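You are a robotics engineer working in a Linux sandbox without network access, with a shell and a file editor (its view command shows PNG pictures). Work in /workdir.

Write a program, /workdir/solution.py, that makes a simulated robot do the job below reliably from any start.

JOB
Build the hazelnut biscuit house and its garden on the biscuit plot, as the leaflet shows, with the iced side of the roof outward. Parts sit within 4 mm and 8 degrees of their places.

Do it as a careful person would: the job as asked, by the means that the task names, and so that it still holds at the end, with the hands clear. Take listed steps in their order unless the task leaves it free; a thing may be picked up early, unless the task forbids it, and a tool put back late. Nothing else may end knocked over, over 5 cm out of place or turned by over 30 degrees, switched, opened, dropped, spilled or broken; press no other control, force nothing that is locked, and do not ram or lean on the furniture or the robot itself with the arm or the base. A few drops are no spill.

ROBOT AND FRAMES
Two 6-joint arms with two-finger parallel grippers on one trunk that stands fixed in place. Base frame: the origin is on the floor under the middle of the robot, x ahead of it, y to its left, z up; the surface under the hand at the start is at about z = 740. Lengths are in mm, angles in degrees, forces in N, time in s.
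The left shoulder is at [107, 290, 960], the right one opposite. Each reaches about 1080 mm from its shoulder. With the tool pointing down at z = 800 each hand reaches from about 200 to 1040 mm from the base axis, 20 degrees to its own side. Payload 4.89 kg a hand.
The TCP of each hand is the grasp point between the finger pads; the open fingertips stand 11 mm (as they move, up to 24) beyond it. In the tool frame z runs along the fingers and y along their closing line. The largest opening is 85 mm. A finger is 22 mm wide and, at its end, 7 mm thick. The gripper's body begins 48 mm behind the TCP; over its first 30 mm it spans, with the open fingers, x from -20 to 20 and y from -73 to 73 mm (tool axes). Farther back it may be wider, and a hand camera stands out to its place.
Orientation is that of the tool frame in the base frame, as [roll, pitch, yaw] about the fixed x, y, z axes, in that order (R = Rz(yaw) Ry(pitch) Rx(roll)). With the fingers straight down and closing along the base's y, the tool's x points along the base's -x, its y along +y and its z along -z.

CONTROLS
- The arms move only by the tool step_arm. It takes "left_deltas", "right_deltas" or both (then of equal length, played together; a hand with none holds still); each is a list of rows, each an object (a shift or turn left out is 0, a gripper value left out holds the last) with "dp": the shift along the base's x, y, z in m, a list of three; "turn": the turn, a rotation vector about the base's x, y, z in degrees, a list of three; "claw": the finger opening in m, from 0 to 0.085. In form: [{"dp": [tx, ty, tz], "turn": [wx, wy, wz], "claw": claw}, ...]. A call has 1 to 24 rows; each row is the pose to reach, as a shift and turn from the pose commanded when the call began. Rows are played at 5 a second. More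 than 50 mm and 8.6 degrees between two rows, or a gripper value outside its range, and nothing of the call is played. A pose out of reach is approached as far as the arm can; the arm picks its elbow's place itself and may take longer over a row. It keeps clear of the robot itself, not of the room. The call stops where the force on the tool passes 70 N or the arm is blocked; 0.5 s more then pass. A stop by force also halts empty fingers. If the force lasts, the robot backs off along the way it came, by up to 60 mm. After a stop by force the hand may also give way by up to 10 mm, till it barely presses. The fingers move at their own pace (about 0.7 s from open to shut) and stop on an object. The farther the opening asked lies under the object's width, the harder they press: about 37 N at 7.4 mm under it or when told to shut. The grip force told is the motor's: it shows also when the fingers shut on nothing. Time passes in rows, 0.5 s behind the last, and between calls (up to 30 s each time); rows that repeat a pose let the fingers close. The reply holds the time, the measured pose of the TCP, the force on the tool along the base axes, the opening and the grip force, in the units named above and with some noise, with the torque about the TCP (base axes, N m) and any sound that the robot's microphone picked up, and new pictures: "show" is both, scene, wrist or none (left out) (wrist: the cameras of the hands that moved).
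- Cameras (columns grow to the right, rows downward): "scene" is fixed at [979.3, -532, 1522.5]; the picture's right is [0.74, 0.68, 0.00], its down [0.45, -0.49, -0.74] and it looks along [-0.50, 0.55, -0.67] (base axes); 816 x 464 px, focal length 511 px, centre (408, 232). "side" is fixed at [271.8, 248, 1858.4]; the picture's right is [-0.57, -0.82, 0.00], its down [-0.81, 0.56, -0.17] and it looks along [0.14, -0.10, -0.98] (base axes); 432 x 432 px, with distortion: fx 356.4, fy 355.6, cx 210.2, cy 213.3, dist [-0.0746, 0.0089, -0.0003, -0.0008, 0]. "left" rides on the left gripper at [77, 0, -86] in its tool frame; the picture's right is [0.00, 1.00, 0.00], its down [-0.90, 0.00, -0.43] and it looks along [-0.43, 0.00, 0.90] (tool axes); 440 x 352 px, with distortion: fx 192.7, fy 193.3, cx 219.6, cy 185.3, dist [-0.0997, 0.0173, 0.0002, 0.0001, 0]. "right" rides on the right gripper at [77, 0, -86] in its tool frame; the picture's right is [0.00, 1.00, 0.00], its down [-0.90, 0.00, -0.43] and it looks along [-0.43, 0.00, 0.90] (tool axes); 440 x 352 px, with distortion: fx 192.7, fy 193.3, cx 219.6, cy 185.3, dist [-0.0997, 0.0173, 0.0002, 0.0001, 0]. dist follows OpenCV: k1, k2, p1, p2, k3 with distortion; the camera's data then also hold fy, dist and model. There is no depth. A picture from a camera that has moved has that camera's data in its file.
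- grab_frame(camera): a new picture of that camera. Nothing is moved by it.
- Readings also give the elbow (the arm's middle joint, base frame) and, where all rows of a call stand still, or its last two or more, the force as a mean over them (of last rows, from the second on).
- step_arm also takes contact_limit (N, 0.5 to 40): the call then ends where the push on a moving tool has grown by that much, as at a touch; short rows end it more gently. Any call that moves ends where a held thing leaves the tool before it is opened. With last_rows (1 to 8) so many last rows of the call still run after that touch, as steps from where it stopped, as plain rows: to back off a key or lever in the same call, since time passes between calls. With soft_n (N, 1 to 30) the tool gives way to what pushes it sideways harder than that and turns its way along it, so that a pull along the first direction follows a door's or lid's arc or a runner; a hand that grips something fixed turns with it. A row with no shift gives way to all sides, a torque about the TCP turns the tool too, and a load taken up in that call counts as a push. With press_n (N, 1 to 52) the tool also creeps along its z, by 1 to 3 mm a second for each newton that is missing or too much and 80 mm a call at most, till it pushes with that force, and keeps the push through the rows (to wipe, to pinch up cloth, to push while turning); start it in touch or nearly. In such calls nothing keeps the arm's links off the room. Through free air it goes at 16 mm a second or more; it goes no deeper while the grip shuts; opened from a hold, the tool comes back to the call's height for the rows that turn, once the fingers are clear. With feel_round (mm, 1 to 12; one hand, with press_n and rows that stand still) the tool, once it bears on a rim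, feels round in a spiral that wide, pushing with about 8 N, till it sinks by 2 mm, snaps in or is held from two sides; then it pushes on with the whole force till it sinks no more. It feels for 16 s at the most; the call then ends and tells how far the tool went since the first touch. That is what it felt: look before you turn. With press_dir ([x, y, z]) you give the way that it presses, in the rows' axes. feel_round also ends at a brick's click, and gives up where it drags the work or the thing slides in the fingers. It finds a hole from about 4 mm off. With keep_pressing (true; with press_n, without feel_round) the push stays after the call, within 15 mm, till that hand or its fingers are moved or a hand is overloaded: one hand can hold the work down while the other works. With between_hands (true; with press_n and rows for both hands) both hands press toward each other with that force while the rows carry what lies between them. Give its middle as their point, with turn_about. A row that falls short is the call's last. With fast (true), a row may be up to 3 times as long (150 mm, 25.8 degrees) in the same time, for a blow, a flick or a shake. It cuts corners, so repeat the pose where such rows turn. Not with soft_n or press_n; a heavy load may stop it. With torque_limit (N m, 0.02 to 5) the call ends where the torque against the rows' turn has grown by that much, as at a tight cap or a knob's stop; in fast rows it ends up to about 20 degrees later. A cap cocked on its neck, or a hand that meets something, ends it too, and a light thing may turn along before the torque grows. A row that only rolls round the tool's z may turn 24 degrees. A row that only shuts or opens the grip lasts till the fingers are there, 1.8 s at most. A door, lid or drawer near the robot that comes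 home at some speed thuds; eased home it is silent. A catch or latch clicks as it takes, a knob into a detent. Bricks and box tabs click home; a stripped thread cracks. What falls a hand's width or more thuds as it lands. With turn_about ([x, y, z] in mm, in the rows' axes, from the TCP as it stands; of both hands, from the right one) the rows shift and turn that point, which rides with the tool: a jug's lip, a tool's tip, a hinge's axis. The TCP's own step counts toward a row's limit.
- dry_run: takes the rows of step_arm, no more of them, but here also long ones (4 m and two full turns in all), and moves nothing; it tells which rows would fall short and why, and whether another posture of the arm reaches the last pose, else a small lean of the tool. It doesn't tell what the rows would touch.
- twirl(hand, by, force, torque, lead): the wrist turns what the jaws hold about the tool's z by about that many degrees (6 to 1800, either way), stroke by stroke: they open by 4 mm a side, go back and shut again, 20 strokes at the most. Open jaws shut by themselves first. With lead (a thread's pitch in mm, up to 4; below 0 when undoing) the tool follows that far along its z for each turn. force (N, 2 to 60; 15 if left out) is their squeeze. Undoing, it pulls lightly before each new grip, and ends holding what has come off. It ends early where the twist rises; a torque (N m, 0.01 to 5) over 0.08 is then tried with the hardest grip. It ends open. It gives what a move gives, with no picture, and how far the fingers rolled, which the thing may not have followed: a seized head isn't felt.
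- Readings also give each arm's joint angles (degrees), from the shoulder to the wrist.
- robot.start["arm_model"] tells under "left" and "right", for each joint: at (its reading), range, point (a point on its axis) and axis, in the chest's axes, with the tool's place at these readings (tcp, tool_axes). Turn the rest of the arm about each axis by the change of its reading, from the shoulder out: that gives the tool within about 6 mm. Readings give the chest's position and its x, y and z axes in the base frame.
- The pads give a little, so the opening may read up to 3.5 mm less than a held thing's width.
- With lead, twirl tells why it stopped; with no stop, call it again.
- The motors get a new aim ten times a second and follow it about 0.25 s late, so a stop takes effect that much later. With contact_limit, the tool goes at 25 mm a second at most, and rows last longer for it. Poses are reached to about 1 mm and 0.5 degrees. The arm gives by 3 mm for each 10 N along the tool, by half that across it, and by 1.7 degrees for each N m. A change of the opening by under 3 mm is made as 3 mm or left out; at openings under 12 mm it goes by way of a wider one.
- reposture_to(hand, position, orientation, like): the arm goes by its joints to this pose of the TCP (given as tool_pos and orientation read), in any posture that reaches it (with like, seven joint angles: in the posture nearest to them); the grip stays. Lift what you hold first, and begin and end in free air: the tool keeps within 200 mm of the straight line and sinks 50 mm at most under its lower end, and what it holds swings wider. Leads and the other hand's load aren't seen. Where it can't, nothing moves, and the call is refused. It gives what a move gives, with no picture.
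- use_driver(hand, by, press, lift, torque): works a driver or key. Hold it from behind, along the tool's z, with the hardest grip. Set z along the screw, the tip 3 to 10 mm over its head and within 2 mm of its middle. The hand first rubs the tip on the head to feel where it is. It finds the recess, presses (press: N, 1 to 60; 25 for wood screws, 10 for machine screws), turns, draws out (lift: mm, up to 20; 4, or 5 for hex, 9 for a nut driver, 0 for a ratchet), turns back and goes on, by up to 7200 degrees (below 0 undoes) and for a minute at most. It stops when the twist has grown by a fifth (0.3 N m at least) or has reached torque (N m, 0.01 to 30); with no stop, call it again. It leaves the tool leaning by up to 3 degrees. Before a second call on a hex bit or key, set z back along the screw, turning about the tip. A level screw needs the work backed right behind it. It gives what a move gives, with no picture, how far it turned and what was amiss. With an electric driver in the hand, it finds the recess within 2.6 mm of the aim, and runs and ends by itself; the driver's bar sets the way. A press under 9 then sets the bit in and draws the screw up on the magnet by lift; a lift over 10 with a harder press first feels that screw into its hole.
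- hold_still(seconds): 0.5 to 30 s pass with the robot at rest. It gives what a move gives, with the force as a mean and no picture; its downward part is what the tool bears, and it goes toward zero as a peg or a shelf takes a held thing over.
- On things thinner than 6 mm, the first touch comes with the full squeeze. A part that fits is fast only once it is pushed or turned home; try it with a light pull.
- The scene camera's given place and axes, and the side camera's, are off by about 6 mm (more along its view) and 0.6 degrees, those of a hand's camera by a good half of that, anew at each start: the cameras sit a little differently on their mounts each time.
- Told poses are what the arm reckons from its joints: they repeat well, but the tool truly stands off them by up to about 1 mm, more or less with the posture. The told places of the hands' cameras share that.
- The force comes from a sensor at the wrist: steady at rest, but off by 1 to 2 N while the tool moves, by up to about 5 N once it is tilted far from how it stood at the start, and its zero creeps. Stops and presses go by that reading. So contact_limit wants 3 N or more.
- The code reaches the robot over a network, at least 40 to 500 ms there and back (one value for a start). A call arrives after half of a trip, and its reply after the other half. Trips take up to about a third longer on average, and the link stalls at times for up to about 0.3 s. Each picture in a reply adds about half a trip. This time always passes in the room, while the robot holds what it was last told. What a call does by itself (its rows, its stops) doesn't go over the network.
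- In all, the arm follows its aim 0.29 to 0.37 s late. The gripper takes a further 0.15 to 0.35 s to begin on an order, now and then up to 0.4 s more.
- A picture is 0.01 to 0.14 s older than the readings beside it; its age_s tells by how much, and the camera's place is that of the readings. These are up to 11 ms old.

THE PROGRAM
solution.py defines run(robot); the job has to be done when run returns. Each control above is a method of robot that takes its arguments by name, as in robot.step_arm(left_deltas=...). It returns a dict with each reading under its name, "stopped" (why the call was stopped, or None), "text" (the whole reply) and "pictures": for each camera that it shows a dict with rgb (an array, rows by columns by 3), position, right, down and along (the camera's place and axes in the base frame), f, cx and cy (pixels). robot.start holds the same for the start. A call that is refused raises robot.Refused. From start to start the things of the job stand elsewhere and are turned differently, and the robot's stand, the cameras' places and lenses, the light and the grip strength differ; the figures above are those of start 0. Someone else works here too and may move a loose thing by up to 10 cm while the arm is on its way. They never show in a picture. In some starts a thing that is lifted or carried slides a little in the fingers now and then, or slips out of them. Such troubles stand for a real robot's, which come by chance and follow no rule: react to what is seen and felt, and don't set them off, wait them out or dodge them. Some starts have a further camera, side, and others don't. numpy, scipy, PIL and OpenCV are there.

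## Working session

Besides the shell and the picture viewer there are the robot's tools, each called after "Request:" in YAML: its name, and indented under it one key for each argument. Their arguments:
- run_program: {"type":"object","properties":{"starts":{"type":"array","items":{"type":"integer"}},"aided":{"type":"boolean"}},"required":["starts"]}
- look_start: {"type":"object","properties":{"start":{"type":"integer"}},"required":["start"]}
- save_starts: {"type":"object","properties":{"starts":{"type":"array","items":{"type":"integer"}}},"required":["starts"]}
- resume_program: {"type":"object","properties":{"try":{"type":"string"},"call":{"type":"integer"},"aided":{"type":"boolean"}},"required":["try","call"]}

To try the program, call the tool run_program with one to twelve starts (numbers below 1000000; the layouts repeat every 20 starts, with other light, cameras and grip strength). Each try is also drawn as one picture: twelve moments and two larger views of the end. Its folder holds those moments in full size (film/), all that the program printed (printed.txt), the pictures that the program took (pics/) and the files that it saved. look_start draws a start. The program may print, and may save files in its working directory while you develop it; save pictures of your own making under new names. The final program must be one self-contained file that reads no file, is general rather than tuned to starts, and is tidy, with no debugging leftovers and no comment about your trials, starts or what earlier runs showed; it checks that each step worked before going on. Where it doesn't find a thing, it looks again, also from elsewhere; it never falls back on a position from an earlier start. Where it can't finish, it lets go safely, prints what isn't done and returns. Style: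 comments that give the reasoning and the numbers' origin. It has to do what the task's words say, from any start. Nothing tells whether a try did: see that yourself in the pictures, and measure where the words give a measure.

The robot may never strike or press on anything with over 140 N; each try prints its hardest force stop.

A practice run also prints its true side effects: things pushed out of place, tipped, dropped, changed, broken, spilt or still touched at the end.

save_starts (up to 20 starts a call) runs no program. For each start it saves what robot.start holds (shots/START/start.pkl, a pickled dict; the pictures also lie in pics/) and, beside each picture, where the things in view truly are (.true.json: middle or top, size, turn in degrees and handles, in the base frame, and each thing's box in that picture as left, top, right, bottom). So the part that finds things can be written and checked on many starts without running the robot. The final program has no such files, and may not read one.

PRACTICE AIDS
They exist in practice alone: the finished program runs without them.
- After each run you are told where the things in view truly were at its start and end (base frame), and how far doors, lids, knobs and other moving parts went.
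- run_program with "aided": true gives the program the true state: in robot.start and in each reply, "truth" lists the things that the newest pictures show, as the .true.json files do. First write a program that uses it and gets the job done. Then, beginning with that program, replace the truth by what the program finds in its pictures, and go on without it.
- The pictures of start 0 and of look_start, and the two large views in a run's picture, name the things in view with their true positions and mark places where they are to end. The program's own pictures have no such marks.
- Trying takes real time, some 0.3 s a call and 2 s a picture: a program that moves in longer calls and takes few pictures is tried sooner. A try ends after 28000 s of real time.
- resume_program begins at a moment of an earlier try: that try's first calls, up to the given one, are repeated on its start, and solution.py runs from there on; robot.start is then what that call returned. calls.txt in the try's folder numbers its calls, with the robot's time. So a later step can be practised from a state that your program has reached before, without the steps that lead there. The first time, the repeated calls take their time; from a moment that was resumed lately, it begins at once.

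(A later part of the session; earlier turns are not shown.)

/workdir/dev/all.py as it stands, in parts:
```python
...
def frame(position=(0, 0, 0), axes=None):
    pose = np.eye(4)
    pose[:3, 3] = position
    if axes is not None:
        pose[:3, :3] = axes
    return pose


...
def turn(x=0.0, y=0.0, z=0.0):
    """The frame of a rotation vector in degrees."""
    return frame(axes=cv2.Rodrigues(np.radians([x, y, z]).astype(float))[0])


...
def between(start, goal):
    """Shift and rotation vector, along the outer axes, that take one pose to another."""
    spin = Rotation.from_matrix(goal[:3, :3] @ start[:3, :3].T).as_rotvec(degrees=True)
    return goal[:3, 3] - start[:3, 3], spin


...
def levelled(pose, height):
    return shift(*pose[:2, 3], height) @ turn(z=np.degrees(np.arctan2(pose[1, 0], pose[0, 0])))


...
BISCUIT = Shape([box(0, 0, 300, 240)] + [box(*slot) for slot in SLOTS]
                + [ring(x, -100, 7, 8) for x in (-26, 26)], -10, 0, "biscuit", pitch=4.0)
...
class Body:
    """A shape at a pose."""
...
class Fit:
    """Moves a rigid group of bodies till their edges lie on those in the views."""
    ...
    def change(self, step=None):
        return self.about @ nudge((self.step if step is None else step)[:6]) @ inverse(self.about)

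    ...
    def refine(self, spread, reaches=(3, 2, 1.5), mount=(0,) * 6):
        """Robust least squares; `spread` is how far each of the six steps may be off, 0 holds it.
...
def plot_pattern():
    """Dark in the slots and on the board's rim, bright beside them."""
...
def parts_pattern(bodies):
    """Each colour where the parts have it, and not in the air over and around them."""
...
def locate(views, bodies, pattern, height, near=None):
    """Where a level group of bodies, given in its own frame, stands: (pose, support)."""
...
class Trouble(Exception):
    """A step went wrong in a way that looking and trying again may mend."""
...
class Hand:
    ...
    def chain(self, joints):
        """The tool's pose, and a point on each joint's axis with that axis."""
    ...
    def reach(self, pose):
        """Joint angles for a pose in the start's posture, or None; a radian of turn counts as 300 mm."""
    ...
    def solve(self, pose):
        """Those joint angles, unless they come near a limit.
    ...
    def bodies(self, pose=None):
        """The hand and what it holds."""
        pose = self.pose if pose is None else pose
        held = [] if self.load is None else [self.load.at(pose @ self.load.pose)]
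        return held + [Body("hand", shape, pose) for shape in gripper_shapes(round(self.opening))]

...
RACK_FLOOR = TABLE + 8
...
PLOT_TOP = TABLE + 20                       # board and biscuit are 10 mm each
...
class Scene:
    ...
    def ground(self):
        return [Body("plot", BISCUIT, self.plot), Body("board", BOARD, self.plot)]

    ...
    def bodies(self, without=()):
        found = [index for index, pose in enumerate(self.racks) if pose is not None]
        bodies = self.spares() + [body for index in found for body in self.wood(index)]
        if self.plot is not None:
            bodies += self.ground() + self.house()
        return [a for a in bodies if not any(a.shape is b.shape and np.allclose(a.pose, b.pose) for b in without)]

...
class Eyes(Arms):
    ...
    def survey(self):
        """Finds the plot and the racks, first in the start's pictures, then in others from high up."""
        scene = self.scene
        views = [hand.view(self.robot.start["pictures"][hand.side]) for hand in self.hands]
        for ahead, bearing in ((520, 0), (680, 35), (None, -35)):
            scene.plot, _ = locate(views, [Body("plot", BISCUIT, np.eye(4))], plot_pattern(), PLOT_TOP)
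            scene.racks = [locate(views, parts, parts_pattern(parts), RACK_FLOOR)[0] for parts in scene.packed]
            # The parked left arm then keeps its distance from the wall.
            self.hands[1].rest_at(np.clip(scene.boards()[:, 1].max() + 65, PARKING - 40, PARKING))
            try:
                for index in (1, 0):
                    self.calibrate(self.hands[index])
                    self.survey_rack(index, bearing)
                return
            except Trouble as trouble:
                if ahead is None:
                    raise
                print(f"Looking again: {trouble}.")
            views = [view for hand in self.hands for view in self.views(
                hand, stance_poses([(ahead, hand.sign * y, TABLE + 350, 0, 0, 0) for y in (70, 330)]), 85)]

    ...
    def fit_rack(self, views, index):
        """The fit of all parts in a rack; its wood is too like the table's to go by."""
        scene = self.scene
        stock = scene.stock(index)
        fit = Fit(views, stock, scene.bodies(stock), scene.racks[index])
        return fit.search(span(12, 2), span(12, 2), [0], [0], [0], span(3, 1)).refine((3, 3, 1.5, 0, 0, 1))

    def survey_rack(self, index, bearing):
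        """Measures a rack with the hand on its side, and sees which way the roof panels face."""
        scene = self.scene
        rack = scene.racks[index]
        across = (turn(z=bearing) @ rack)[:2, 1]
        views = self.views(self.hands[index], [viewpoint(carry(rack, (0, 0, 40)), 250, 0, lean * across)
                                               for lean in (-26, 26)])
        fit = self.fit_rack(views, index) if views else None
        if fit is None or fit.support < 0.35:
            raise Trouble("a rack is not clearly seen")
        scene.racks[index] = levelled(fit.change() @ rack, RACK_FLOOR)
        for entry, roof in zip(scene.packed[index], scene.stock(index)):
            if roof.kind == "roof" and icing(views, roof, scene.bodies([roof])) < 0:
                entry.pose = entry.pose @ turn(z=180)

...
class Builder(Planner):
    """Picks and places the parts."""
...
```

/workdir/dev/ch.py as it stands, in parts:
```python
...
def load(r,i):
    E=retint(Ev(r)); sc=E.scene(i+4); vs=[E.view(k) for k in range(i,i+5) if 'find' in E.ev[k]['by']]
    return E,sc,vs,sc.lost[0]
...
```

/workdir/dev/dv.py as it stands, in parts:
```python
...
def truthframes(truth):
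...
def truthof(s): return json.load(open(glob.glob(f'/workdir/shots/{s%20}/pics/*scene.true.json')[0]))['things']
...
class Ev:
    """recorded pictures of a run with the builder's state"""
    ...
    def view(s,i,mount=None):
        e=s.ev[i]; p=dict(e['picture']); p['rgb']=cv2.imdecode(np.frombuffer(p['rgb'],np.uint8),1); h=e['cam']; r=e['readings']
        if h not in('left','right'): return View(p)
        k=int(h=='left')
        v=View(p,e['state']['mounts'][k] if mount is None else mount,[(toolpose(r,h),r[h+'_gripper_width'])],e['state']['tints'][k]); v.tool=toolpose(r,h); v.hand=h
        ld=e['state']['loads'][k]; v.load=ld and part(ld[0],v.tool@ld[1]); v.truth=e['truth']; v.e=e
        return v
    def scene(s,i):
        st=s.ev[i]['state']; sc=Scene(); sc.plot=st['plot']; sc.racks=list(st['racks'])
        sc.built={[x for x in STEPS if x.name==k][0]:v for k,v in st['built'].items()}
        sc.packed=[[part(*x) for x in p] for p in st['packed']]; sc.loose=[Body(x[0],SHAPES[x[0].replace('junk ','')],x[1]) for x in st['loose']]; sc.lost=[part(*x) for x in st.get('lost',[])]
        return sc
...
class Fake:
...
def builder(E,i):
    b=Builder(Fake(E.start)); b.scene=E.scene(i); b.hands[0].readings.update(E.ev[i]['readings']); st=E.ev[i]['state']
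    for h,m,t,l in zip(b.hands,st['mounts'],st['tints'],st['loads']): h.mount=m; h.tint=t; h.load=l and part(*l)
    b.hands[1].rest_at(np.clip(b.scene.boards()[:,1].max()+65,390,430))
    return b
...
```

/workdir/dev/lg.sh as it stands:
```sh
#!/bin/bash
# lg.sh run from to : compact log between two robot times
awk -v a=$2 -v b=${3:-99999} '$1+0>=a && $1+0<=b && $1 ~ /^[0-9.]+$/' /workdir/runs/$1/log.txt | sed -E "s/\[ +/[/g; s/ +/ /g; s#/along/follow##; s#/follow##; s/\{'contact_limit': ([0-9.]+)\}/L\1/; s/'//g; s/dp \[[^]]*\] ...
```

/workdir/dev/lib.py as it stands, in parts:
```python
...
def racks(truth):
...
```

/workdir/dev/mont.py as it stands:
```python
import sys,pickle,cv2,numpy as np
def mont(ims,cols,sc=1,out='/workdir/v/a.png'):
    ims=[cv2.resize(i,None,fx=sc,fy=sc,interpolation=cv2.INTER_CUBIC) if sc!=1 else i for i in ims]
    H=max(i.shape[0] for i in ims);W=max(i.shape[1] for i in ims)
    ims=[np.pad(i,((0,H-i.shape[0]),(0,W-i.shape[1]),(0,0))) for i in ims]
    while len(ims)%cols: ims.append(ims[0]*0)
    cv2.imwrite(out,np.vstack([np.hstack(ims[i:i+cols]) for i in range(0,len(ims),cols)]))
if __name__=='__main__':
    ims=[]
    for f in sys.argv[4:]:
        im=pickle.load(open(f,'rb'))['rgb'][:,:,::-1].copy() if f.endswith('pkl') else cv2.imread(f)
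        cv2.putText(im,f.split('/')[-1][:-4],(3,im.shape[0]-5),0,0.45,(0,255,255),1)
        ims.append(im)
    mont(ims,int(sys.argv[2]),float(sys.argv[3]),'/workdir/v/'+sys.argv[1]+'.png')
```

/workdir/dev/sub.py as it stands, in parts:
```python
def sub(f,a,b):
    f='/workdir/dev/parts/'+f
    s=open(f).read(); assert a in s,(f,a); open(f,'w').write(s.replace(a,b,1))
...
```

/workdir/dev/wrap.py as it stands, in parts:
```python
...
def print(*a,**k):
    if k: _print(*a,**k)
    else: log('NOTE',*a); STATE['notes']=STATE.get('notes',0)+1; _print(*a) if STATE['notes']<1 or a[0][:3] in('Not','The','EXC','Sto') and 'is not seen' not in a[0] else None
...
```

```bash
cd /workdir/dev; nproc; grep -a -c "fit_rack" /workdir/runs/049_start520/log.txt; grep -a -h "survey_rack" /workdir/runs/0[34]*/log.txt | grep -a " fit " | awk '{for(i=1;i<=NF;i++) if($i=="sup") s=$(i+1); k=($0 ~ /roll/)?"B":"A"; print k, s}' | sort | awk '{a[$1]=a[$1]" "$2} END{for(k in a) print k, a[k]}' | cut -c1-700
cat > /tmp/a.py <<'E'
from dv import *
from multiprocessing import Pool
def one(s):
    st=pickle.load(open(f'/workdir/shots/{s}/start.pkl','rb'))
    b=Builder(Fake(st))
    views=[h.view(st['pictures'][h.side]) for h in b.hands]
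    P,A,B=truthframes(truthof(s)); out=f'{s}: '
    def err(p,T):
        d,w=between(T,p); return f'{np.linalg.norm(d[:2]):.0f}/{w[2]:.0f}'
    p,su=locate(views,[Body("plot",BISCUIT,np.eye(4))],plot_pattern(),PLOT_TOP); out+=f'plot {err(p,P)} {su:.2f} '
    for parts,T in zip(b.scene.packed,(A,B)):
        p,su=locate(views,parts,parts_pattern(parts),RACK_FLOOR); out+=f'| {err(p,T)} {su:.2f} '
    return out
if __name__=='__main__':
    with Pool(4) as p:
        for o in p.map(one,[523]+list(range(1000,1019))+list(range(20))): print(o)
E
PYTHONPATH=.:$PYTHONPATH python /tmp/a.py
```

```text
2
2
A  0.45 0.69 0.69 0.71 0.75 0.77 0.78 0.78 0.80 0.80 0.80 0.80 0.81 0.81 0.81 0.81 0.81 0.82 0.82 0.82 0.82 0.83 0.83 0.83 0.83 0.83 0.83 0.83 0.84 0.84 0.84 0.84 0.85 0.85 0.85 0.85 0.85 0.85 0.86 0.86 0.86 0.86 0.87 0.87 0.87 0.87 0.87 0.87 0.87 0.87 0.88 0.88 0.88 0.88 0.88 0.89 0.89 0.89 0.89 0.89 0.89 0.89 0.89 0.89 0.89 0.89 0.89 0.90 0.90 0.90 0.90 0.90 0.91 0.91 0.91 0.91 0.91 0.91
B  0.76 0.78 0.78 0.78 0.78 0.79 0.79 0.79 0.79 0.79 0.79 0.80 0.80 0.80 0.80 0.80 0.80 0.81 0.81 0.81 0.81 0.81 0.81 0.82 0.82 0.82 0.82 0.82 0.82 0.82 0.82 0.82 0.82 0.82 0.82 0.83 0.83 0.83 0.83 0.84 0.84 0.84 0.84 0.84 0.84 0.84 0.84 0.84 0.84 0.84 0.84 0.84 0.84 0.84 0.84 0.84 0.85 0.85 0.85 0.85 0.85 0.85 0.85 0.85 0.86 0.86 0.86 0.86 0.86 0.86 0.86 0.86 0.86 0.87 0.87 0.87 0.87 0.88
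523: plot 1/-0 0.70 | 2/180 0.66 | 7/0 0.78 
1000: plot 4/0 0.86 | 4/-0 0.65 | 3/-0 0.64 
1001: plot 4/0 0.86 | 3/-1 0.68 | 5/0 0.49 
1002: plot 7/-1 0.81 | 7/-0 0.59 | 3/-0 0.55 
1003: plot 3/-0 0.91 | 4/-0 0.76 | 2/-0 0.79 
1004: plot 5/0 0.75 | 6/0 0.71 | 5/0 0.62 
1005: plot 5/1 0.84 | 2/1 0.23 | 1/0 0.73 
1006: plot 2/0 0.95 | 2/-0 0.71 | 4/-0 0.57 
1007: plot 3/-1 0.99 | 4/-1 0.62 | 3/0 0.63 
1008: plot 6/0 0.91 | 6/-0 0.61 | 2/-0 0.50 
1009: plot 6/-0 0.89 | 4/-0 0.80 | 5/0 0.46 
1010: plot 2/0 0.76 | 2/-0 0.69 | 1/0 0.59 
1011: plot 2/-0 0.99 | 2/0 0.75 | 4/-0 0.75 
1012: plot 9/-0 0.72 | 4/0 0.69 | 6/-0 0.56 
1013: plot 1/-0 0.88 | 1/-0 0.77 | 7/0 0.65 
1014: plot 9/-0 0.53 | 6/-1 0.56 | 4/-0 0.52 
1015: plot 5/-0 0.83 | 5/-0 0.72 | 5/-0 0.55 
1016: plot 5/0 0.76 | 5/-0 0.79 | 2/-0 0.61 
1017: plot 6/0 0.86 | 3/0 0.65 | 4/0 0.63 
1018: plot 3/1 0.87 | 3/-1 0.74 | 3/0 0.70 
0: plot 4/0 0.84 | 5/-0 0.68 | 3/-0 0.78 
1: plot 1/0 0.85 | 1/-0 0.74 | 1/0 0.48 
2: plot 4/-1 0.58 | 7/0 0.72 | 2/0 0.55 
3: plot 1/-0 0.66 | 0/-0 0.61 | 5/0 0.55 
4: plot 4/-0 0.99 | 4/-0 0.75 | 2/0 0.75 
5: plot 2/0 0.83 | 4/0 0.65 | 1/-0 0.60 
6: plot 2/0 0.62 | 0/0 0.79 | 5/1 0.51 
7: plot 1/-0 0.72 | 1/0 0.70 | 6/-0 0.65 
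8: plot 3/-0 0.92 | 4/-0 0.59 | 5/0 0.71 
9: plot 5/-0 0.66 | 3/-1 0.72 | 8/0 0.59 
10: plot 6/0 0.80 | 6/-0 0.75 | 2/-0 0.58 
11: plot 2/-0 0.98 | 4/-0 0.62 | 3/0 0.75 
12: plot 4/-0 0.85 | 3/-0 0.73 | 3/0 0.56 
13: plot 2/0 0.83 | 2/0 0.65 | 4/-0 0.68 
14: plot 6/0 0.80 | 3/0 0.68 | 3/-0 0.44 
15: plot 6/-0 0.77 | 4/-1 0.75 | 2/-0 0.53 
16: plot 2/0 0.98 | 2/-0 0.72 | 2/-0 0.69 
17: plot 6/1 0.85 | 4/0 0.69 | 5/-0 0.59 
18: plot 8/0 0.62 | 8/-0 0.72 | 2/0 0.69 
19: plot 7/-0 0.80 | 5/-0 0.74 | 2/-0 0.72 
```

```bash
cd /workdir/dev; cat sub.py; cat > /tmp/ed.py <<'E'
from sub import *
sub('75_look','''        for ahead, bearing in ((520, 0), (680, 35), (None, -35)):''','''        # A rack's right fit has a support of 0.7 and more; less is put up with only after looking again.
        for ahead, bearing, least in ((520, 0, 0.55), (680, 35, 0.45), (None, -35, 0.35)):''')
sub('75_look','self.survey_rack(index, bearing)','self.survey_rack(index, bearing, least)')
sub('75_look','def survey_rack(self, index, bearing):','def survey_rack(self, index, bearing, least):')
sub('75_look','''        fit = self.fit_rack(views, index) if views else None
        if fit is None or fit.support < 0.35:
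            raise Trouble("a rack is not clearly seen")
        scene.racks[index] = levelled(fit.change() @ rack, RACK_FLOOR)
''','''        fits = {}
        for flip in (0, 180):                       # from afar its two ends look much alike
            scene.racks[index] = rack @ turn(z=flip)
            fit = self.fit_rack(views, index)
            fits[fit.support] = levelled(fit.change() @ scene.racks[index], RACK_FLOOR)
        scene.racks[index] = fits[max(fits)]
        if max(fits) < least:
            raise Trouble("a rack is not clearly seen")
''')
E
PYTHONPATH=.:$PYTHONPATH python /tmp/ed.py
cat > /tmp/a.py <<'E'
from dv import *
for run in ('049_start523','049_start520','049_start522','049_start526','049_start529'):
    E=Ev(run); b=builder(E,16); sc=b.scene; out=run
    for index,ids in ((1,(6,7)),(0,(14,15))):
        views=[E.view(i) for i in ids]; rack=sc.racks[index]
        for flip in (0,180):
            sc.racks[index]=rack@turn(z=flip); out+=f' {b.fit_rack(views,index).support:.2f}'
        sc.racks[index]=rack
    views=[E.view(i) for i in range(6)]
    sc.plot=sc.plot@turn(z=180); plot=sc.ground()[:1]
    fit=Fit(views,plot,sc.bodies(plot),sc.plot); fit.refine((9,9,0,0,0,5),(8,5,3,2,1.5),mount=(4,4,4,.6,.6,.6))
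    print(out,'flipped plot',round(fit.support,2), b.fit_rack([],0).support)
E
PYTHONPATH=.:$PYTHONPATH python /tmp/a.py; W=220 ./lg.sh 049_start529 560 720 | head -70
```

```text
def sub(f,a,b):
    f='/workdir/dev/parts/'+f
    s=open(f).read(); assert a in s,(f,a); open(f,'w').write(s.replace(a,b,1))
def cut(f,a,b,new):
    f='/workdir/dev/parts/'+f
    s=open(f).read(); i=s.index(a); j=s.index(b,i) if b else len(s); open(f,'w').write(s[:i]+new+s[j:])
049_start523 0.83 0.37 0.43 0.90 flipped plot 0.44 0.0
049_start520 0.82 0.41 0.90 0.44 flipped plot 0.49 0.0
049_start522 0.83 0.41 0.83 0.36 flipped plot 0.43 0.0
049_start526 0.85 0.40 0.89 0.42 flipped plot 0.48 0.0
049_start529 0.82 0.41 0.90 0.42 flipped plot 0.42 0.0
 561.7 #311 picture 68 left find/look_about/views/view
 561.7 #313 l along/follow 15 -> [544.1 -30.4 903.9] [-156.1 -18.8 125.8] F [-0.7 -0.2 0.2] w 85.2 0.1 
 566.4 #314 picture 69 left find/look_about/views/view
 566.4 #316 l along/follow 15 -> [472.3 92.5 918. ] [-150.1 -0.2 179.8] F [-0.9 -0.4 0.1] w 85.2 0.1 
 571.0 #317 picture 70 left find/look_about/views/view
 571.0 #319 l along/follow 8 -> [374.7 2.5 938.5] [180. 30.2 -179.9] F [0.8 0.7 0.7] w 85.2 0.2 
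 574.4 #320 picture 71 left find/look_about/views/view
 574.4 #322 l along/follow 21 -> [385.1 -39.5 865.9] [-179.7 -0.1 80. ] F [-0.7 -0.1 0.9] w 85.2 0.0 
 586.0 #323 picture 72 left find/look_about/views/view
 586.0 #325 l along/follow 24 -> [433. -17.7 928.6] [155.9 -2.6 -140.7] F [-0.6 0.4 -0.2] w 85.2 0.1 
 592.6 #326 l along/follow 11 -> [452.9 -8. 919.8] [157.4 28.2 -85.9] F [-0.4 0.5 0.1] w 85.2 0.0 
 595.6 #327 picture 73 left find/look_about/views/view
 595.6 #329 l along/follow 16 -> [459.7 85.4 819.7] [176.7 -35.1 -128.9] F [-1.2 -0.2 0.3] w 85.2 0.0 
 600.7 #330 picture 74 left find/look_about/views/view
 600.7 #332 l along/follow 23 -> [385.2 17.1 880.2] [176.8 34.9 129.2] F [-0.2 0.6 0.3] w 85.2 0.0 
 607.1 #333 picture 75 left find/look_about/views/view
 607.1 #335 l along/follow 12 -> [391.9 -64.2 847. ] [144.9 -3. 130.7] F [1.3 1. 0.4] w 85.2 0.0 
 611.2 #336 picture 76 left find/look_about/views/view
 611.2 NOTE found door [395. 14. 774.] up [-1. 0.01 0.01] err None pictures to 76
 611.2 ===== door
 611.2 #337 l along/follow 16 -> [350.1 410. 1100. ] [-179.7 0.1 -179.8] F [-0.1 0. 0. ] w 85.2 0.0 
 626.6 #343 r along/follow 16 -> [323.2 5.5 876.6] [-178.7 59.3 -133. ] F [3. -1.2 -0.9] w 21.2 0.1 
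 632.5 #344 picture 77 right seize/close_views/views/view
 632.5 #346 r along/follow 4 -> [349.4 -31.4 851.9] [-178.7 59.4 -133. ] F [2.4 -1.1 -0.5] w 21.2 0.0 
 635.0 #347 picture 78 right seize/close_views/views/view
 635.0 #348 r along/follow 4 -> [360.6 -21.8 826.3] [-178.4 59.4 -133.2] F [2.8 -0.8 -0.5] w 21.2 0.1 
 636.8 !!!!! TROUBLE the arm fell short
 636.8 NOTE Door: the arm fell short.
 636.8 #349 r fingers/follow 2 -> [360.8 -21.8 826.2] [-178.4 59.4 -133.2] F [2.6 -0.8 -0.2] w 26.4 0.0 
 638.3 ===== door
 638.3 #351 r along/follow 4 -> [319.5 1.4 851.5] [-178.5 59.6 -133.7] F [3.3 -1.2 -1. ] w 21.2 0.0 
 646.0 #352 picture 79 right seize/close_views/views/view
 646.0 #354 r along/follow 4 -> [275.4 21. 860.5] [-178.5 59.6 -133.7] F [3.4 -1.4 -1. ] w 21.6 0.0 
 648.5 #355 picture 80 right seize/close_views/views/view
 648.5 #356 r along/follow 7 -> [326. -5.4 828. ] [-178.4 59.4 -133.1] F [2.9 -1.1 -0.8] w 21.6 0.0 
 650.6 !!!!! TROUBLE the arm fell short
 650.6 NOTE Door: the arm fell short.
 650.6 #357 r fingers/follow 2 -> [325.8 -5.4 828.1] [-178.4 59.5 -133.1] F [2.9 -0.7 -0.4] w 26.4 0.0 
 652.3 !!!!! TROUBLE the door may not lie as it was seen
 652.3 NOTE Door: the door may not lie as it was seen.
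 652.3 #358 r fingers/follow 2 -> [325.8 -5.4 828.1] [-178.4 59.5 -133.1] F [2.6 -0.7 -0.5] w 31.6 0.0 
 653.9 #359 r along/follow 16 -> [329.9 -84.3 878.4] [171.5 47.8 -146.5] F [1.8 -0.8 -1. ] w 85.2 0.1 
 655.9 !!!!! TROUBLE the arm fell short
 655.9 NOTE Door: the arm fell short.
 655.9 #360 r along/follow 14 -> [329.9 -84.2 878.5] [171.5 47.8 -146.4] F [1.9 -0.6 -1.1] w 85.2 0.0 
 657.1 !!!!! TROUBLE the arm fell short
 657.1 NOTE Door: the arm fell short.
 657.1 #361 r along/follow 14 -> [329.9 -84.2 878.5] [171.5 47.8 -146.4] F [1.9 -0.6 -0.9] w 85.2 0.0 
 658.4 !!!!! TROUBLE the arm fell short
 658.4 NOTE Door: the arm fell short.
 658.4 NOTE GIVEN UP door
 658.4 ===== left roof panel
 658.4 !!!!! TROUBLE there is no view of the roof
 658.4 NOTE Left roof panel: there is no view of the roof.
 658.4 ===== left roof panel
 658.4 !!!!! TROUBLE there is no view of the roof
 658.4 NOTE Left roof panel: there is no view of the roof.
 658.4 ===== left roof panel
 658.4 !!!!! TROUBLE there is no view of the roof
 658.4 NOTE Left roof panel: there is no view of the roof.
 658.4 ===== left roof panel
 658.4 !!!!! TROUBLE there is no view of the roof
 658.4 NOTE Left roof panel: there is no view of the roof.
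 658.4 ===== left roof panel
 658.4 !!!!! TROUBLE there is no view of the roof
 658.4 NOTE Left roof panel: there is no view of the roof.
 658.4 ===== left roof panel
 658.4 !!!!! TROUBLE there is no view of the roof
 658.4 NOTE Left roof panel: there is no view of the roof.
 658.4 ===== left roof panelTraceback (most recent call last):
  File "/tmp/ed.py", line 2, in <module>
    sub('75_look','''        for ahead, bearing in ((520, 0), (680, 35), (None, -35)):''','''        # A rack's right fit has a support of 0.7 and more; less is put up with only after looking again.
    ~~~^^^^^^^^^^^^^^^^^^^^^^^^^^^^^^^^^^^^^^^^^^^^^^^^^^^^^^^^^^^^^^^^^^^^^^^^^^^^^^^^^^^^^^^^^^^^^^^^^^^^^^^^^^^^^^^^^^^^^^^^^^^^^^^^^^^^^^^^^^^^^^^^^^^^^^^^^^^^^^^^^^^^^^^^^^^^^^^^^^^^^^^^^^^^^^^
            for ahead, bearing, least in ((520, 0, 0.55), (680, 35, 0.45), (None, -35, 0.35)):''')
            ^^^^^^^^^^^^^^^^^^^^^^^^^^^^^^^^^^^^^^^^^^^^^^^^^^^^^^^^^^^^^^^^^^^^^^^^^^^^^^^^^^^^^^
  File "/workdir/dev/sub.py", line 3, in sub
    s=open(f).read(); assert a in s,(f,a); open(f,'w').write(s.replace(a,b,1))
      ~~~~^^^
FileNotFoundError: [Errno 2] No such file or directory: '/workdir/dev/parts/75_look'
```

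```bash
cd /workdir/dev; cat parts/40_arm.py parts/70_move.py
```

```text
# ----------------------------------------------------------------------------- the arms

DOWN = frame(axes=np.diag([-1.0, 1.0, -1.0]))
# A hand's camera in its tool frame, and the pace of the rows, as the robot's description gives them.
CAMERA = frame((77, 0, -86), np.array([[0, 1, 0], [-0.9026, 0, -0.4306], [-0.4306, 0, 0.9026]]).T)
ROW_TIME = 0.2
TURN_SPEED = 40.0       # degrees a second, just under the 8.6 that a row may turn
PARKING = 430.0         # how far to its own side a hand parks where there is room


class Trouble(Exception):
    """A step went wrong in a way that looking and trying again may mend."""


class Stuck(Exception):
    """Trying again has not helped."""


class Astray(Trouble):
    """A part is no longer where it was believed to be; `body` is that belief."""

    def __init__(self, why, body):
        super().__init__(why)
        self.body = body


def stance_poses(stances):
    """Tool poses of stances: place, lean (a level rotation vector) and heading."""
    stances = np.atleast_2d(stances)
    zero = np.zeros(len(stances))
    spin = (Rotation.from_rotvec(np.c_[stances[:, 3:5], zero], degrees=True)
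            * Rotation.from_rotvec(np.c_[zero, zero, stances[:, 5]], degrees=True))
    poses = np.tile(np.eye(4), (len(stances), 1, 1))
    poses[:, :3, :3], poses[:, :3, 3] = spin.as_matrix() @ DOWN[:3, :3], stances[:, :3]
    return poses


def paced(stances, speed):
    """Rows along a line of stances: easing in and out at 0.5 m/s2, and slow at bends, which the arm would cut."""
    def lengths(line):
        steps = np.diff(line, axis=0)
        spin = np.linalg.norm(steps[:, 3:5], axis=1) + abs(steps[:, 5])
        return steps, np.maximum(np.linalg.norm(steps[:, :3], axis=1), spin * speed / TURN_SPEED)

    def resampled(line, marks, at):
        return np.array([np.interp(at, marks, column) for column in line.T]).T

    stances = np.asarray(stances, float)
    run = np.append(0, np.cumsum(lengths(stances)[1] + 1e-6))
    dense = resampled(stances, run, np.linspace(0, run[-1], int(run[-1] / 3) + 3))
    steps, length = lengths(dense)
    heading = steps[:, :3] / np.maximum(length, 1e-6)[:, None]
    bend = np.linalg.norm(np.diff(heading, axis=0), axis=1)
    limit = np.minimum(speed, np.r_[30, 60 / np.maximum(bend, 1e-3), 30])
    run = np.append(0, np.cumsum(length))
    limit = np.sqrt(np.min(limit[None] ** 2 + 2 * 500 * abs(run[:, None] - run[None]), axis=1))
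    time = np.append(0, np.cumsum(2 * length / (limit[1:] + limit[:-1]) + 1e-9))
    return list(stance_poses(resampled(dense, time, np.linspace(0, time[-1], int(time[-1] / ROW_TIME) + 2)[1:])))


class Hand:
    """One arm with its gripper and camera.  All moves are reckoned from the measured pose."""

    def __init__(self, robot, side, readings):
        self.robot, self.side, self.readings = robot, side, readings
        self.sign = 1 if side == "left" else -1
        self.mount, self.tint = np.eye(4), np.zeros(2)
        self.load = None                            # the held part, posed in the tool frame
        self.home, self.firmness = None, 0.0        # the pose at which it was gripped, and the squeeze then
        model = robot.start["arm_model"][side]
        self.real = [k for k, axis in enumerate(model["axis"]) if any(axis)]
        self.at, self.ranges, self.pivots, self.axes = (
            np.array(model[key], float)[self.real] for key in ("at", "range", "point", "axis"))
        self.chest = frame(readings["chest position"], np.array(readings["chest axes"], float).T)
        self.tool = frame(model["tcp"], np.array(model["tool_axes"], float).T)
        self.rest = self.resting = None
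        self.rest_at(PARKING)

    def rest_at(self, aside):
        """Sets where the hand parks: high beside the trunk, out of the other arm's way and out of its pictures."""
        self.rest = stance_poses([350, aside * self.sign, TABLE + 360, 0, 0, 0])[0]
        self.resting = self.figure(self.reach(self.rest))

    @property
    def pose(self):
        axes = Rotation.from_euler("xyz", self.readings[self.side + "_orientation"], degrees=True).as_matrix()
        return frame(self.readings[self.side + "_tool_pos"], axes)

    @property
    def opening(self):
        return self.readings[self.side + "_gripper_width"]

    @property
    def squeeze(self):
        return self.readings[self.side + "_gripper_force"]

    @property
    def joints(self):
        return np.array(self.readings[self.side + "_joint angles"], float)[self.real]

    @property
    def parked(self):
        return np.linalg.norm((self.pose - self.rest)[:3, 3]) < 20

    def chain(self, joints):
        """The tool's pose, and a point on each joint's axis with that axis."""
        pose, pivots, axes = self.chest, [], []
        for pivot, axis, angle in zip(self.pivots, self.axes, joints - self.at):
            pivots.append(carry(pose, pivot))
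            axes.append(pose[:3, :3] @ axis)
            spin = turn(*(axis * angle))
            pose = pose @ frame(pivot - spin[:3, :3] @ pivot, spin[:3, :3])
        return pose @ self.tool, np.array(pivots), np.array(axes)

    def reach(self, pose):
        """Joint angles for a pose in the start's posture, or None; a radian of turn counts as 300 mm."""
        joints = self.at.copy()
        for _ in range(30):
            tool, pivots, axes = self.chain(joints)
            spin = cv2.Rodrigues(pose[:3, :3] @ tool[:3, :3].T)[0].ravel()
            miss = np.append((pose[:3, 3] - tool[:3, 3]) / 300, spin)
            if abs(miss).max() < 0.004:
                joints[5] = (joints[5] + 180) % 360 - 180
                return joints
            slopes = np.hstack([np.cross(axes, tool[:3, 3] - pivots) / 300, axes]).T
            step = np.degrees(np.linalg.solve(slopes.T @ slopes + 1e-3 * np.eye(6), slopes.T @ miss))
            joints = joints + step / max(1.0, abs(step[:5]).max() / 25, abs(step[5]) / 60)
        return None

    def solve(self, pose):
        """Those joint angles, unless they come near a limit.

        The arm is unsteady with the elbow stretched or the wrist's axes in line, and it meets
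        itself with the elbow folded or the shoulder far back.
        """
        joints = self.reach(pose)
        if joints is None or (joints < self.ranges[:, 0] + 2.5).any() or (joints > self.ranges[:, 1] - 2.5).any():
            return None
        return joints if 10 < joints[2] < 152 and 22 < abs(joints[4]) < 158 and joints[1] > -50 else None

    def strain(self, *poses):
        """0 for poses in easy reach, more as the elbow stretches or the last joint nears its stop."""
        joints = [self.solve(pose) for pose in poses]
        if any(angles is None for angles in joints):
            return np.inf
        return max(max(40 - angles[2], 0) / 4 + max(abs(angles[5]) - 150, 0) / 4 for angles in joints)

    def figure(self, joints):
        """Points along the arm from the elbow to the gripper, and points on the gripper."""
        tool, pivots, _ = self.chain(joints)
        corners = [*pivots[2:5], pivots[5] - 100 * tool[:3, 2], pivots[5]]
        links = [np.linspace(a, b, int(np.linalg.norm(b - a) / 35) + 2) for a, b in zip(corners, corners[1:])]
        return np.vstack(links), carry(tool, gripper_points(40)[::5])

    def bodies(self, pose=None):
        """The hand and what it holds."""
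        pose = self.pose if pose is None else pose
        held = [] if self.load is None else [self.load.at(pose @ self.load.pose)]
        return held + [Body("hand", shape, pose) for shape in gripper_shapes(round(self.opening))]

    def stance(self, pose=None):
        """A pose as a stance, its heading counted so that the last joint stays off its stop."""
        joints = self.joints if pose is None else self.solve(pose)
        if joints is None:
            raise Trouble("out of reach")
        pose = self.pose if pose is None else pose
        axis = np.cross([0, 0, 1], -pose[:3, 2])
        lean = unit(axis) * np.degrees(np.arctan2(np.linalg.norm(axis), -pose[2, 2]))
        level = turn(*-lean) @ pose @ DOWN
        heading, near = np.degrees(np.arctan2(level[1, 0], level[0, 0])), self.sign * (joints[5] - joints[0])
        return np.r_[pose[:3, 3], lean[:2], near + (heading - near + 180) % 360 - 180]

    @property
    def held(self):
        return self.load.at(self.pose @ self.load.pose)

    @property
    def depth(self):
        """How far the held part reaches up between the fingers."""
        points = carry(self.load.pose, self.load.shape.points)
        return fingertip(self.opening) - points[abs(points[:, 0]) < 14, 2].min(initial=20.0)

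    def rows(self, poses, claw=None):
        """Poses as the robot takes them."""
        grip = {} if claw is None else {"claw": min(float(claw), 85.0) / 1000}
        rows, last = [], np.zeros(3)
        for by, spin in (between(self.pose, pose) for pose in poses):
            # Past half a turn the shortest rotation flips round, while the rows have to go on as they went.
            last = min(spin, spin - 360 * unit(spin), key=lambda option: np.linalg.norm(option - last))
            rows.append({"dp": (by / 1000).tolist(), "turn": last.tolist(), **grip})
        return {self.side + "_deltas": rows}

    def gets_through(self, poses):
        """Whether the robot would take these poses without meeting itself."""
        poses = [poses[round(k)] for k in np.linspace(0, len(poses) - 1, min(len(poses), 24))]
        return "fall short" not in self.robot.dry_run(**self.rows(poses))["text"]

    def follow(self, poses, claw=None, **options):
        """Plays rows; False if a touch or an overload ended them."""
        for first in range(0, len(poses), 24):
            try:
                self.readings.update(self.robot.step_arm(**self.rows(poses[first:first + 24], claw), **options))
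            except self.robot.Refused as refusal:
                raise Trouble(f"a move was refused ({refusal})") from refusal
            stopped = self.readings["stopped"]
            # Jaws that have lost their part close that last millimetre and press no more.
            if self.load is not None and ("left the tool" in str(stopped) or self.squeeze < (self.firmness - 1) / 5):
                body, self.load = self.held, None
                raise Astray(f"the {body.kind} slipped out of the fingers", body)
            if stopped:
                return False
        return True

    def along(self, stances, speed, claw=None):
        """Goes along a line of stances; after a knock it goes back a little the way it came."""
        rows = paced(stances, speed)
        if not self.follow(rows + rows[-1:], claw):
            done = np.argmin([np.linalg.norm(np.hstack(between(self.pose, row))) for row in rows])
            self.follow(rows[:done][::-1][:8])
            raise Trouble("the arm was stopped on its way")
        if np.linalg.norm(between(self.pose, rows[-1])[0]) > 6:
            raise Trouble("the arm fell short")

    def straight(self, *poses, speed=100.0, claw=None):
        self.along([self.stance()] + [self.stance(pose) for pose in poses], speed, claw)

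    def feel(self, *legs, limit=4.0):
        """Goes straight to each (pose, speed) till it touches something; True if it got through untouched.

        A stop takes 0.3 s and the arm pushes back with 3.3 N a millimetre, so each 10 mm/s
        may add 10 N to the limit.
        """
        rows = [self.pose]
        for goal, speed in legs:
            start = rows[-1]
            by, spin = between(start, goal)
            count = int(max(np.linalg.norm(by) / (speed * ROW_TIME), np.linalg.norm(spin) / 2)) + 1
            rows += [moved(start, by * k / count, spin * k / count) for k in range(1, count + 1)]
        return self.follow(rows[1:], contact_limit=limit)

    def fingers(self, claw):
        """Sets the opening; whatever was held no longer counts as held."""
        self.load = None
        # The gripper may begin late, and a part that the pads touch and lose ends the call early.
        for _ in range(3):
            if self.follow([self.pose] * 2, claw) and (abs(self.opening - min(claw, 85)) < 2.5 or self.squeeze > 2):
                return

    def view(self, picture=None):
        picture = picture or self.robot.grab_frame(camera=self.side)["pictures"][self.side]
        return View(picture, self.mount, [(self.pose, self.opening)], self.tint)


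def viewpoint(target, distance, heading=0.0, lean=(0, 0), above=18.0):
    """The tool pose that has a target in the clear upper part of its camera's picture."""
    pose = stance_poses([0, 0, 0, *lean, heading])[0]
    sight = carry(pose @ CAMERA @ turn(above), [0, 0, distance])
    return moved(pose, np.asarray(target) - sight)


# ----------------------------------------------------------------------------- both arms together

LINK_RADIUS = 55.0      # half the thickness of a forearm, with a little to spare


def apart(figure, other_figure):
    """The least gap between two arms, or between an arm and the other's gripper."""
    (links, gripper), (other_links, other_gripper) = figure, other_figure
    return min(cdist(links, other_links).min() - LINK_RADIUS, cdist(links, other_gripper).min(),
               cdist(other_links, gripper).min()) - LINK_RADIUS


class Arms:
    """As a rule one arm works while the other is parked; where both are out, every way is checked against the other."""

    def __init__(self, robot):
        readings = dict(robot.start)
        self.robot, self.scene = robot, Scene()
        self.hands = [Hand(robot, side, readings) for side in ("right", "left")]

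    def other(self, hand):
        return self.hands[hand is self.hands[0]]

    def elbow_room(self, hand, pose):
        """How far an arm at a pose would be from the other one as that stands now."""
        joints, other = hand.reach(pose), self.other(hand)
        return -np.inf if joints is None else apart(hand.figure(joints), other.figure(other.joints))

    def way(self, hand, pose, claw=None, room=25.0):
        """A way for an empty hand over all that stands on the table and round the other arm, or None."""
        other, opening, obstacles = self.other(hand), max(hand.opening, claw or 0), self.scene.obstacles()
        start, goal = hand.stance(), hand.stance(pose)
        if other.parked:
            return obstacles.free_way(start, goal, opening)
        near = self.scene.among(other.bodies())
        least = min(8.0, near.clearance(hand.pose, opening) - 1)
        room = min(room, self.elbow_room(hand, hand.pose) - 3, self.elbow_room(hand, pose) - 3)
        closer = min(start, goal, key=lambda stance: np.linalg.norm(stance[:3] - other.pose[:3, 3]))
        back, home = -stance_poses(closer)[0, :3, 2], np.array([0, 150 * hand.sign, 50])
        for detour in (0 * UP, 100 * back, 120 * UP, home, 200 * back, home + (-120, 0, 50), home + (120, 0, 50)):
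            via = closer + np.append(detour, (0, 0, 0))
            way = np.vstack([obstacles.free_way(start, via, opening), obstacles.free_way(via, goal, opening)])
            poses = paced(way, 100)
            if (hand.solve(stance_poses(via)[0]) is not None
                    and all(near.clearance(pose, opening) >= least for pose in poses)
                    and all(self.elbow_room(hand, pose) >= room for pose in poses) and self.passable(hand, poses)):
                return way
        return None

    def passable(self, hand, poses):
        """Whether the arm keeps off the wall, by 10 mm at its joints, and off the robot through all these poses."""
        obstacles = self.scene.obstacles()
        now, *gaps = (-np.inf if joints is None else obstacles.wall_gap(hand.figure(joints)[0])
                      for joints in (hand.joints, *map(hand.reach, poses)))
        return min(gaps) > min(70, now - 3) and hand.gets_through(poses)

    def travel(self, hand, pose, claw=None):
        way = self.way(hand, pose, claw)
        if way is None:
            raise Trouble("one arm is in the other's way")
        hand.along(way, 200, claw)

    def park(self, hand):
        """Takes an empty hand away to its own side; if the other one bars the way, that goes first."""
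        other = self.other(hand)
        if hand.load is None and not hand.parked:
            if other.load is None and not other.parked and self.way(hand, hand.rest, 85) is None:
                self.travel(other, other.rest)      # without opening, as its fingers may be among parts
            self.travel(hand, hand.rest, 85)

    def bring(self, hand, pose):
        """Carries a held part to a tool pose."""
        self.park(self.other(hand))
        hand.along(self.scene.obstacles().low_way(hand, pose), 120)

    def back_off(self, hand):
        """Draws an empty hand back along its fingers and up, away from whatever lies about them."""
        back, room = hand.pose @ shift(z=-45), min(25.0, self.elbow_room(hand, hand.pose))
        poses = [pose for pose in (back, moved(back, 40 * UP))
                 if hand.solve(pose) is not None and self.elbow_room(hand, pose) >= room]
        if hand.pose[2, 3] < TABLE + 220 and poses and self.passable(hand, poses):
            hand.straight(*poses, speed=60)

    def usable(self, hand, pose, opening, obstacles, gap):
        """Whether a pose is in reach, with a gap round the hand and with the arm clear of the room and the other."""
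        joints = hand.solve(pose)
        if joints is None or obstacles.clearance(pose, opening) < gap:
            return False
        figure = hand.figure(joints)
        return obstacles.arm_clear(figure[0]) and apart(figure, self.other(hand).resting) > 25
```

```bash
cd /workdir/dev; sed -i "s/f='\/workdir\/dev\/parts\/'+f/f='\/workdir\/dev\/parts\/'+f+('' if f.endswith('.py') else '.py')/" sub.py; cat > py <<'E'
#!/bin/bash
cd /workdir/dev; PYTHONPATH=.:$PYTHONPATH python "$@"
E
chmod +x py; ./py /tmp/ed.py; grep -a -n "#348\|#356\|#359\|#360" /workdir/runs/049_start529/log.txt | cut -c1-400; sed -n '345,362p' /workdir/runs/049_start529/calls.txt | cut -c1-300
cat > /tmp/a.py <<'E'
from dv import *
E=Ev('049_start529')
for i in (77,78,79,80):
    print(E.ev[i]['readings']['right_joint angles'], E.ev[i]['readings']['right_tool_pos'])
b=builder(E,80); h=b.hands[0]
print(h.ranges.T)
for p,o in (([360.6,-21.8,826.3],[-178.4,59.4,-133.2]),([326,-5.4,828],[-178.4,59.4,-133.1]),([329.9,-84.3,878.4],[171.5,47.8,-146.5])):
    T=frame(p,Rotation.from_euler('xyz',o,degrees=True).as_matrix()); j=h.reach(T); print(j,h.solve(T) is not None); print(h.chain(j)[1].round())
E
./py /tmp/a.py; cat wrap.py | head -120
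```

```text
434:  635.0    #348 r along/follow/follow 4 dp [ 12.56  10.98 -49.18]  -> [360.6 -21.8 826.3] [-178.4   59.4 -133.2] F [ 2.8 -0.8 -0.5] w 21.2 0.1  
444:  648.5    #356 r along/follow/follow 7 dp [ 85.49 -43.55 -57.76]  -> [326.   -5.4 828. ] [-178.4   59.4 -133.1] F [ 2.9 -1.1 -0.8] w 21.6 0.0  
451:  653.9    #359 r along/follow/follow 16 dp [  24.2 -424.6  271.9]  -> [329.9 -84.3 878.4] [ 171.5   47.8 -146.5] F [ 1.8 -0.8 -1. ] w 85.2 0.1  
454:  655.9    #360 r along/follow/follow 14 dp [  20.1 -345.7  221.6]  -> [329.9 -84.2 878.5] [ 171.5   47.8 -146.4] F [ 1.9 -0.6 -1.1] w 85.2 0.0  
345 633.3 s dry_run
346 635.0 s step_arm
347 635.3 s grab_frame
348 636.8 s step_arm
349 638.3 s step_arm
350 644.4 s dry_run
351 646.0 s step_arm
352 646.3 s grab_frame
353 646.9 s dry_run
354 648.5 s step_arm
355 648.8 s grab_frame
356 650.6 s step_arm
357 652.3 s step_arm
358 653.9 s step_arm
359 655.9 s step_arm
360 657.1 s step_arm
361 658.4 s step_arm
362 659.1 s dry_run
[40.6, 35.8, 0.0, 148.7, 243.7, 85.7, -3.3] [323.2, 5.5, 876.6]
[30.4, 43.3, 0.0, 151.2, 253.0, 77.0, -8.6] [349.4, -31.4, 851.9]
[41.1, 42.6, 0.0, 148.3, 250.5, 87.0, -2.6] [319.5, 1.4, 851.5]
[50.9, 40.1, 0.0, 147.8, 247.4, 95.4, 2.3] [275.4, 21.0, 860.5]
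[[-170.  -95.    2.  -66. -170. -175.]
 [ 170.  112.  164.  273.  170.  175.]]
[ 31.51  48.73 147.51 254.96  78.47  -7.88] True
[[  60. -420.  960.]
 [ -12. -302.  960.]
 [ 329. -247. 1240.]
 [ 235. -304.  864.]
 [ 169. -196.  864.]
 [ 274. -108.  899.]]
[ 38.75  48.51 147.72 255.51  84.59  -4.16] True
[[  60. -420.  960.]
 [ -26. -312.  960.]
 [ 304. -215. 1242.]
 [ 218. -284.  865.]
 [ 139. -185.  865.]
 [ 240.  -92.  900.]]
[ 23.59  20.45 160.24 227.03  74.24  -6.9 ] False
[[  60. -420.  960.]
 [   5. -294.  960.]
 [ 193. -354. 1358.]
 [ 189. -356.  966.]
 [ 138. -240.  966.]
 [ 254. -159.  972.]]
# development wrapper: logging and recording around the real program
import sys, pickle, traceback, time, os
np.set_printoptions(precision=2, suppress=True, linewidth=200)
LOG=open('log.txt','w'); EVENTS=[]; STATE={}
def log(*a):
    b=STATE.get('b'); print('%7.1f'%(b.hands[0].readings['clock'] if b else 0),*a,file=LOG); LOG.flush()
def snapshot(b):
    s=b.scene
    return dict(plot=s.plot,built={k.name:v for k,v in s.built.items()},racks=list(s.racks),packed=[[(x.kind,x.pose) for x in p] for p in s.packed],
                loose=[(x.kind,x.pose) for x in s.loose],lost=[(x.kind,x.pose) for x in s.lost],mounts=[h.mount for h in b.hands],tints=[h.tint for h in b.hands],loads=[h.load and (h.load.kind,h.load.pose) for h in b.hands])
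def callers(n=4):
    return [f.name for f in traceback.extract_stack()[:-2] if f.name not in ('wrapped','<listcomp>','<genexpr>')][-n:]
class Proxy:
    def __init__(s,r): s.r=r; s.start=r.start; s.Refused=r.Refused; s.n=0
    def __getattr__(s,name):
        def wrapped(**kw):
            rep=getattr(s.r,name)(**kw); s.n+=1
            if name=='step_arm':
                side='left' if 'left_deltas' in kw else 'right'; rows=kw[side+'_deltas']
                log('   #%d'%s.n,side[0],'/'.join(callers(3)),len(rows),'dp',np.array(rows[-1]['dp'])*1000,{k:v for k,v in kw.items() if 'deltas' not in k} or '','->',np.array(rep[side+'_tool_pos']),np.array(rep[side+'_orientation']),'F',np.array(rep[side+'_force']),'w',rep[side+'_gripper_width'],rep[side+'_gripper_force'],rep['stopped'] or '', [l for l in rep['text'].split('\n') if 'sound' in l or 'heard' in l] or '')
            if rep.get('pictures'):
                b=STATE['b']
                for cam,p in rep['pictures'].items():
                    q=dict(p); q['rgb']=cv2.imencode('.png',np.asarray(p['rgb'],np.uint8))[1].tobytes()
                    EVENTS.append(dict(call=s.n,cam=cam,picture=q,readings={k:v for k,v in b.hands[0].readings.items() if k not in('pictures','arm_model','text','truth')},truth=rep.get('truth'),state=snapshot(b),by=callers(),step=STATE.get('step')))
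                    STATE['truth']=rep.get('truth')
                    log('   #%d'%s.n,'picture',len(EVENTS)-1,cam,'/'.join(callers()))
            return rep
        return wrapped
def patch(cls,name,after=None,before=None):
    old=getattr(cls,name)
    def wrapped(self,*a,**k):
        if before: before(self,*a,**k)
        r=old(self,*a,**k)
        if after: after(r,self,*a,**k)
        return r
    setattr(cls,name,wrapped)
patch(Arms,'__init__',after=lambda r,b,*a:STATE.update(b=b))
patch(Builder,'build',before=lambda b,step,*a:(STATE.update(step=step.name),log('=====',step.name)))
patch(Fit,'refine',after=lambda r,f,*a,**k:log('  fit',callers(3),f.first[0].kind,len(f.first),'step',f.step[:6],f.step[6:] if f.step[6:].any() else '','sup %.2f seen %.0f'%(f.support,f.seen)) if 'locate' not in callers(3) else None)
patch(Trouble,'__init__',before=lambda t,*a:log('!!!!! TROUBLE',a[0]) if a[0]!='out of reach' or 'direct' not in callers(6) else None)
_print=print
def print(*a,**k):
    if k: _print(*a,**k)
    else: log('NOTE',*a); STATE['notes']=STATE.get('notes',0)+1; _print(*a) if STATE['notes']<1 or a[0][:3] in('Not','The','EXC','Sto') and 'is not seen' not in a[0] else None
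_icing=icing
def icing(*a):
    r=_icing(*a); log('  icing',r); return r
TRUE={'wall':'biscuit wall','roof':'roof panel','foot':'fir tree foot','crown':'fir tree crown','post':'gate post','fence':'biscuit fence'}
def _accepted(r,b,views,lost,seen):
    t=[np.array(x['centre'])-seen.centre for x in STATE.get('truth') or [] if x['name']==TRUE.get(seen.kind,seen.kind)]
    log('NOTE found',seen.kind,seen.centre.round(),'up',seen.pose[2,:3].round(2),'err',min(t,key=np.linalg.norm).round(1) if t else None,'pictures to',len(EVENTS)-1)
patch(Eyes,'accept',after=_accepted)
patch(Planner,'relay',after=lambda r,b,*a:'would_serve' in callers(3) or log('NOTE relay',r and (r[0].hand.side,round(r[0].grasp.width,1),r[0].grasp.approach.round(1),r[1].tool[:3,3].round())))
#EXTRA
_run=run
def run(robot):
    try: _run(Proxy(robot))
    except BaseException:
        log(traceback.format_exc()); print('EXC at',STATE.get('step'),traceback.format_exc()[-300:])
    finally:
        if STATE.get('given'): _print('given up',STATE['given'])
        pickle.dump(dict(events=EVENTS,start={k:v for k,v in robot.start.items() if k!='pictures'}),open('events.pkl','wb'))
```

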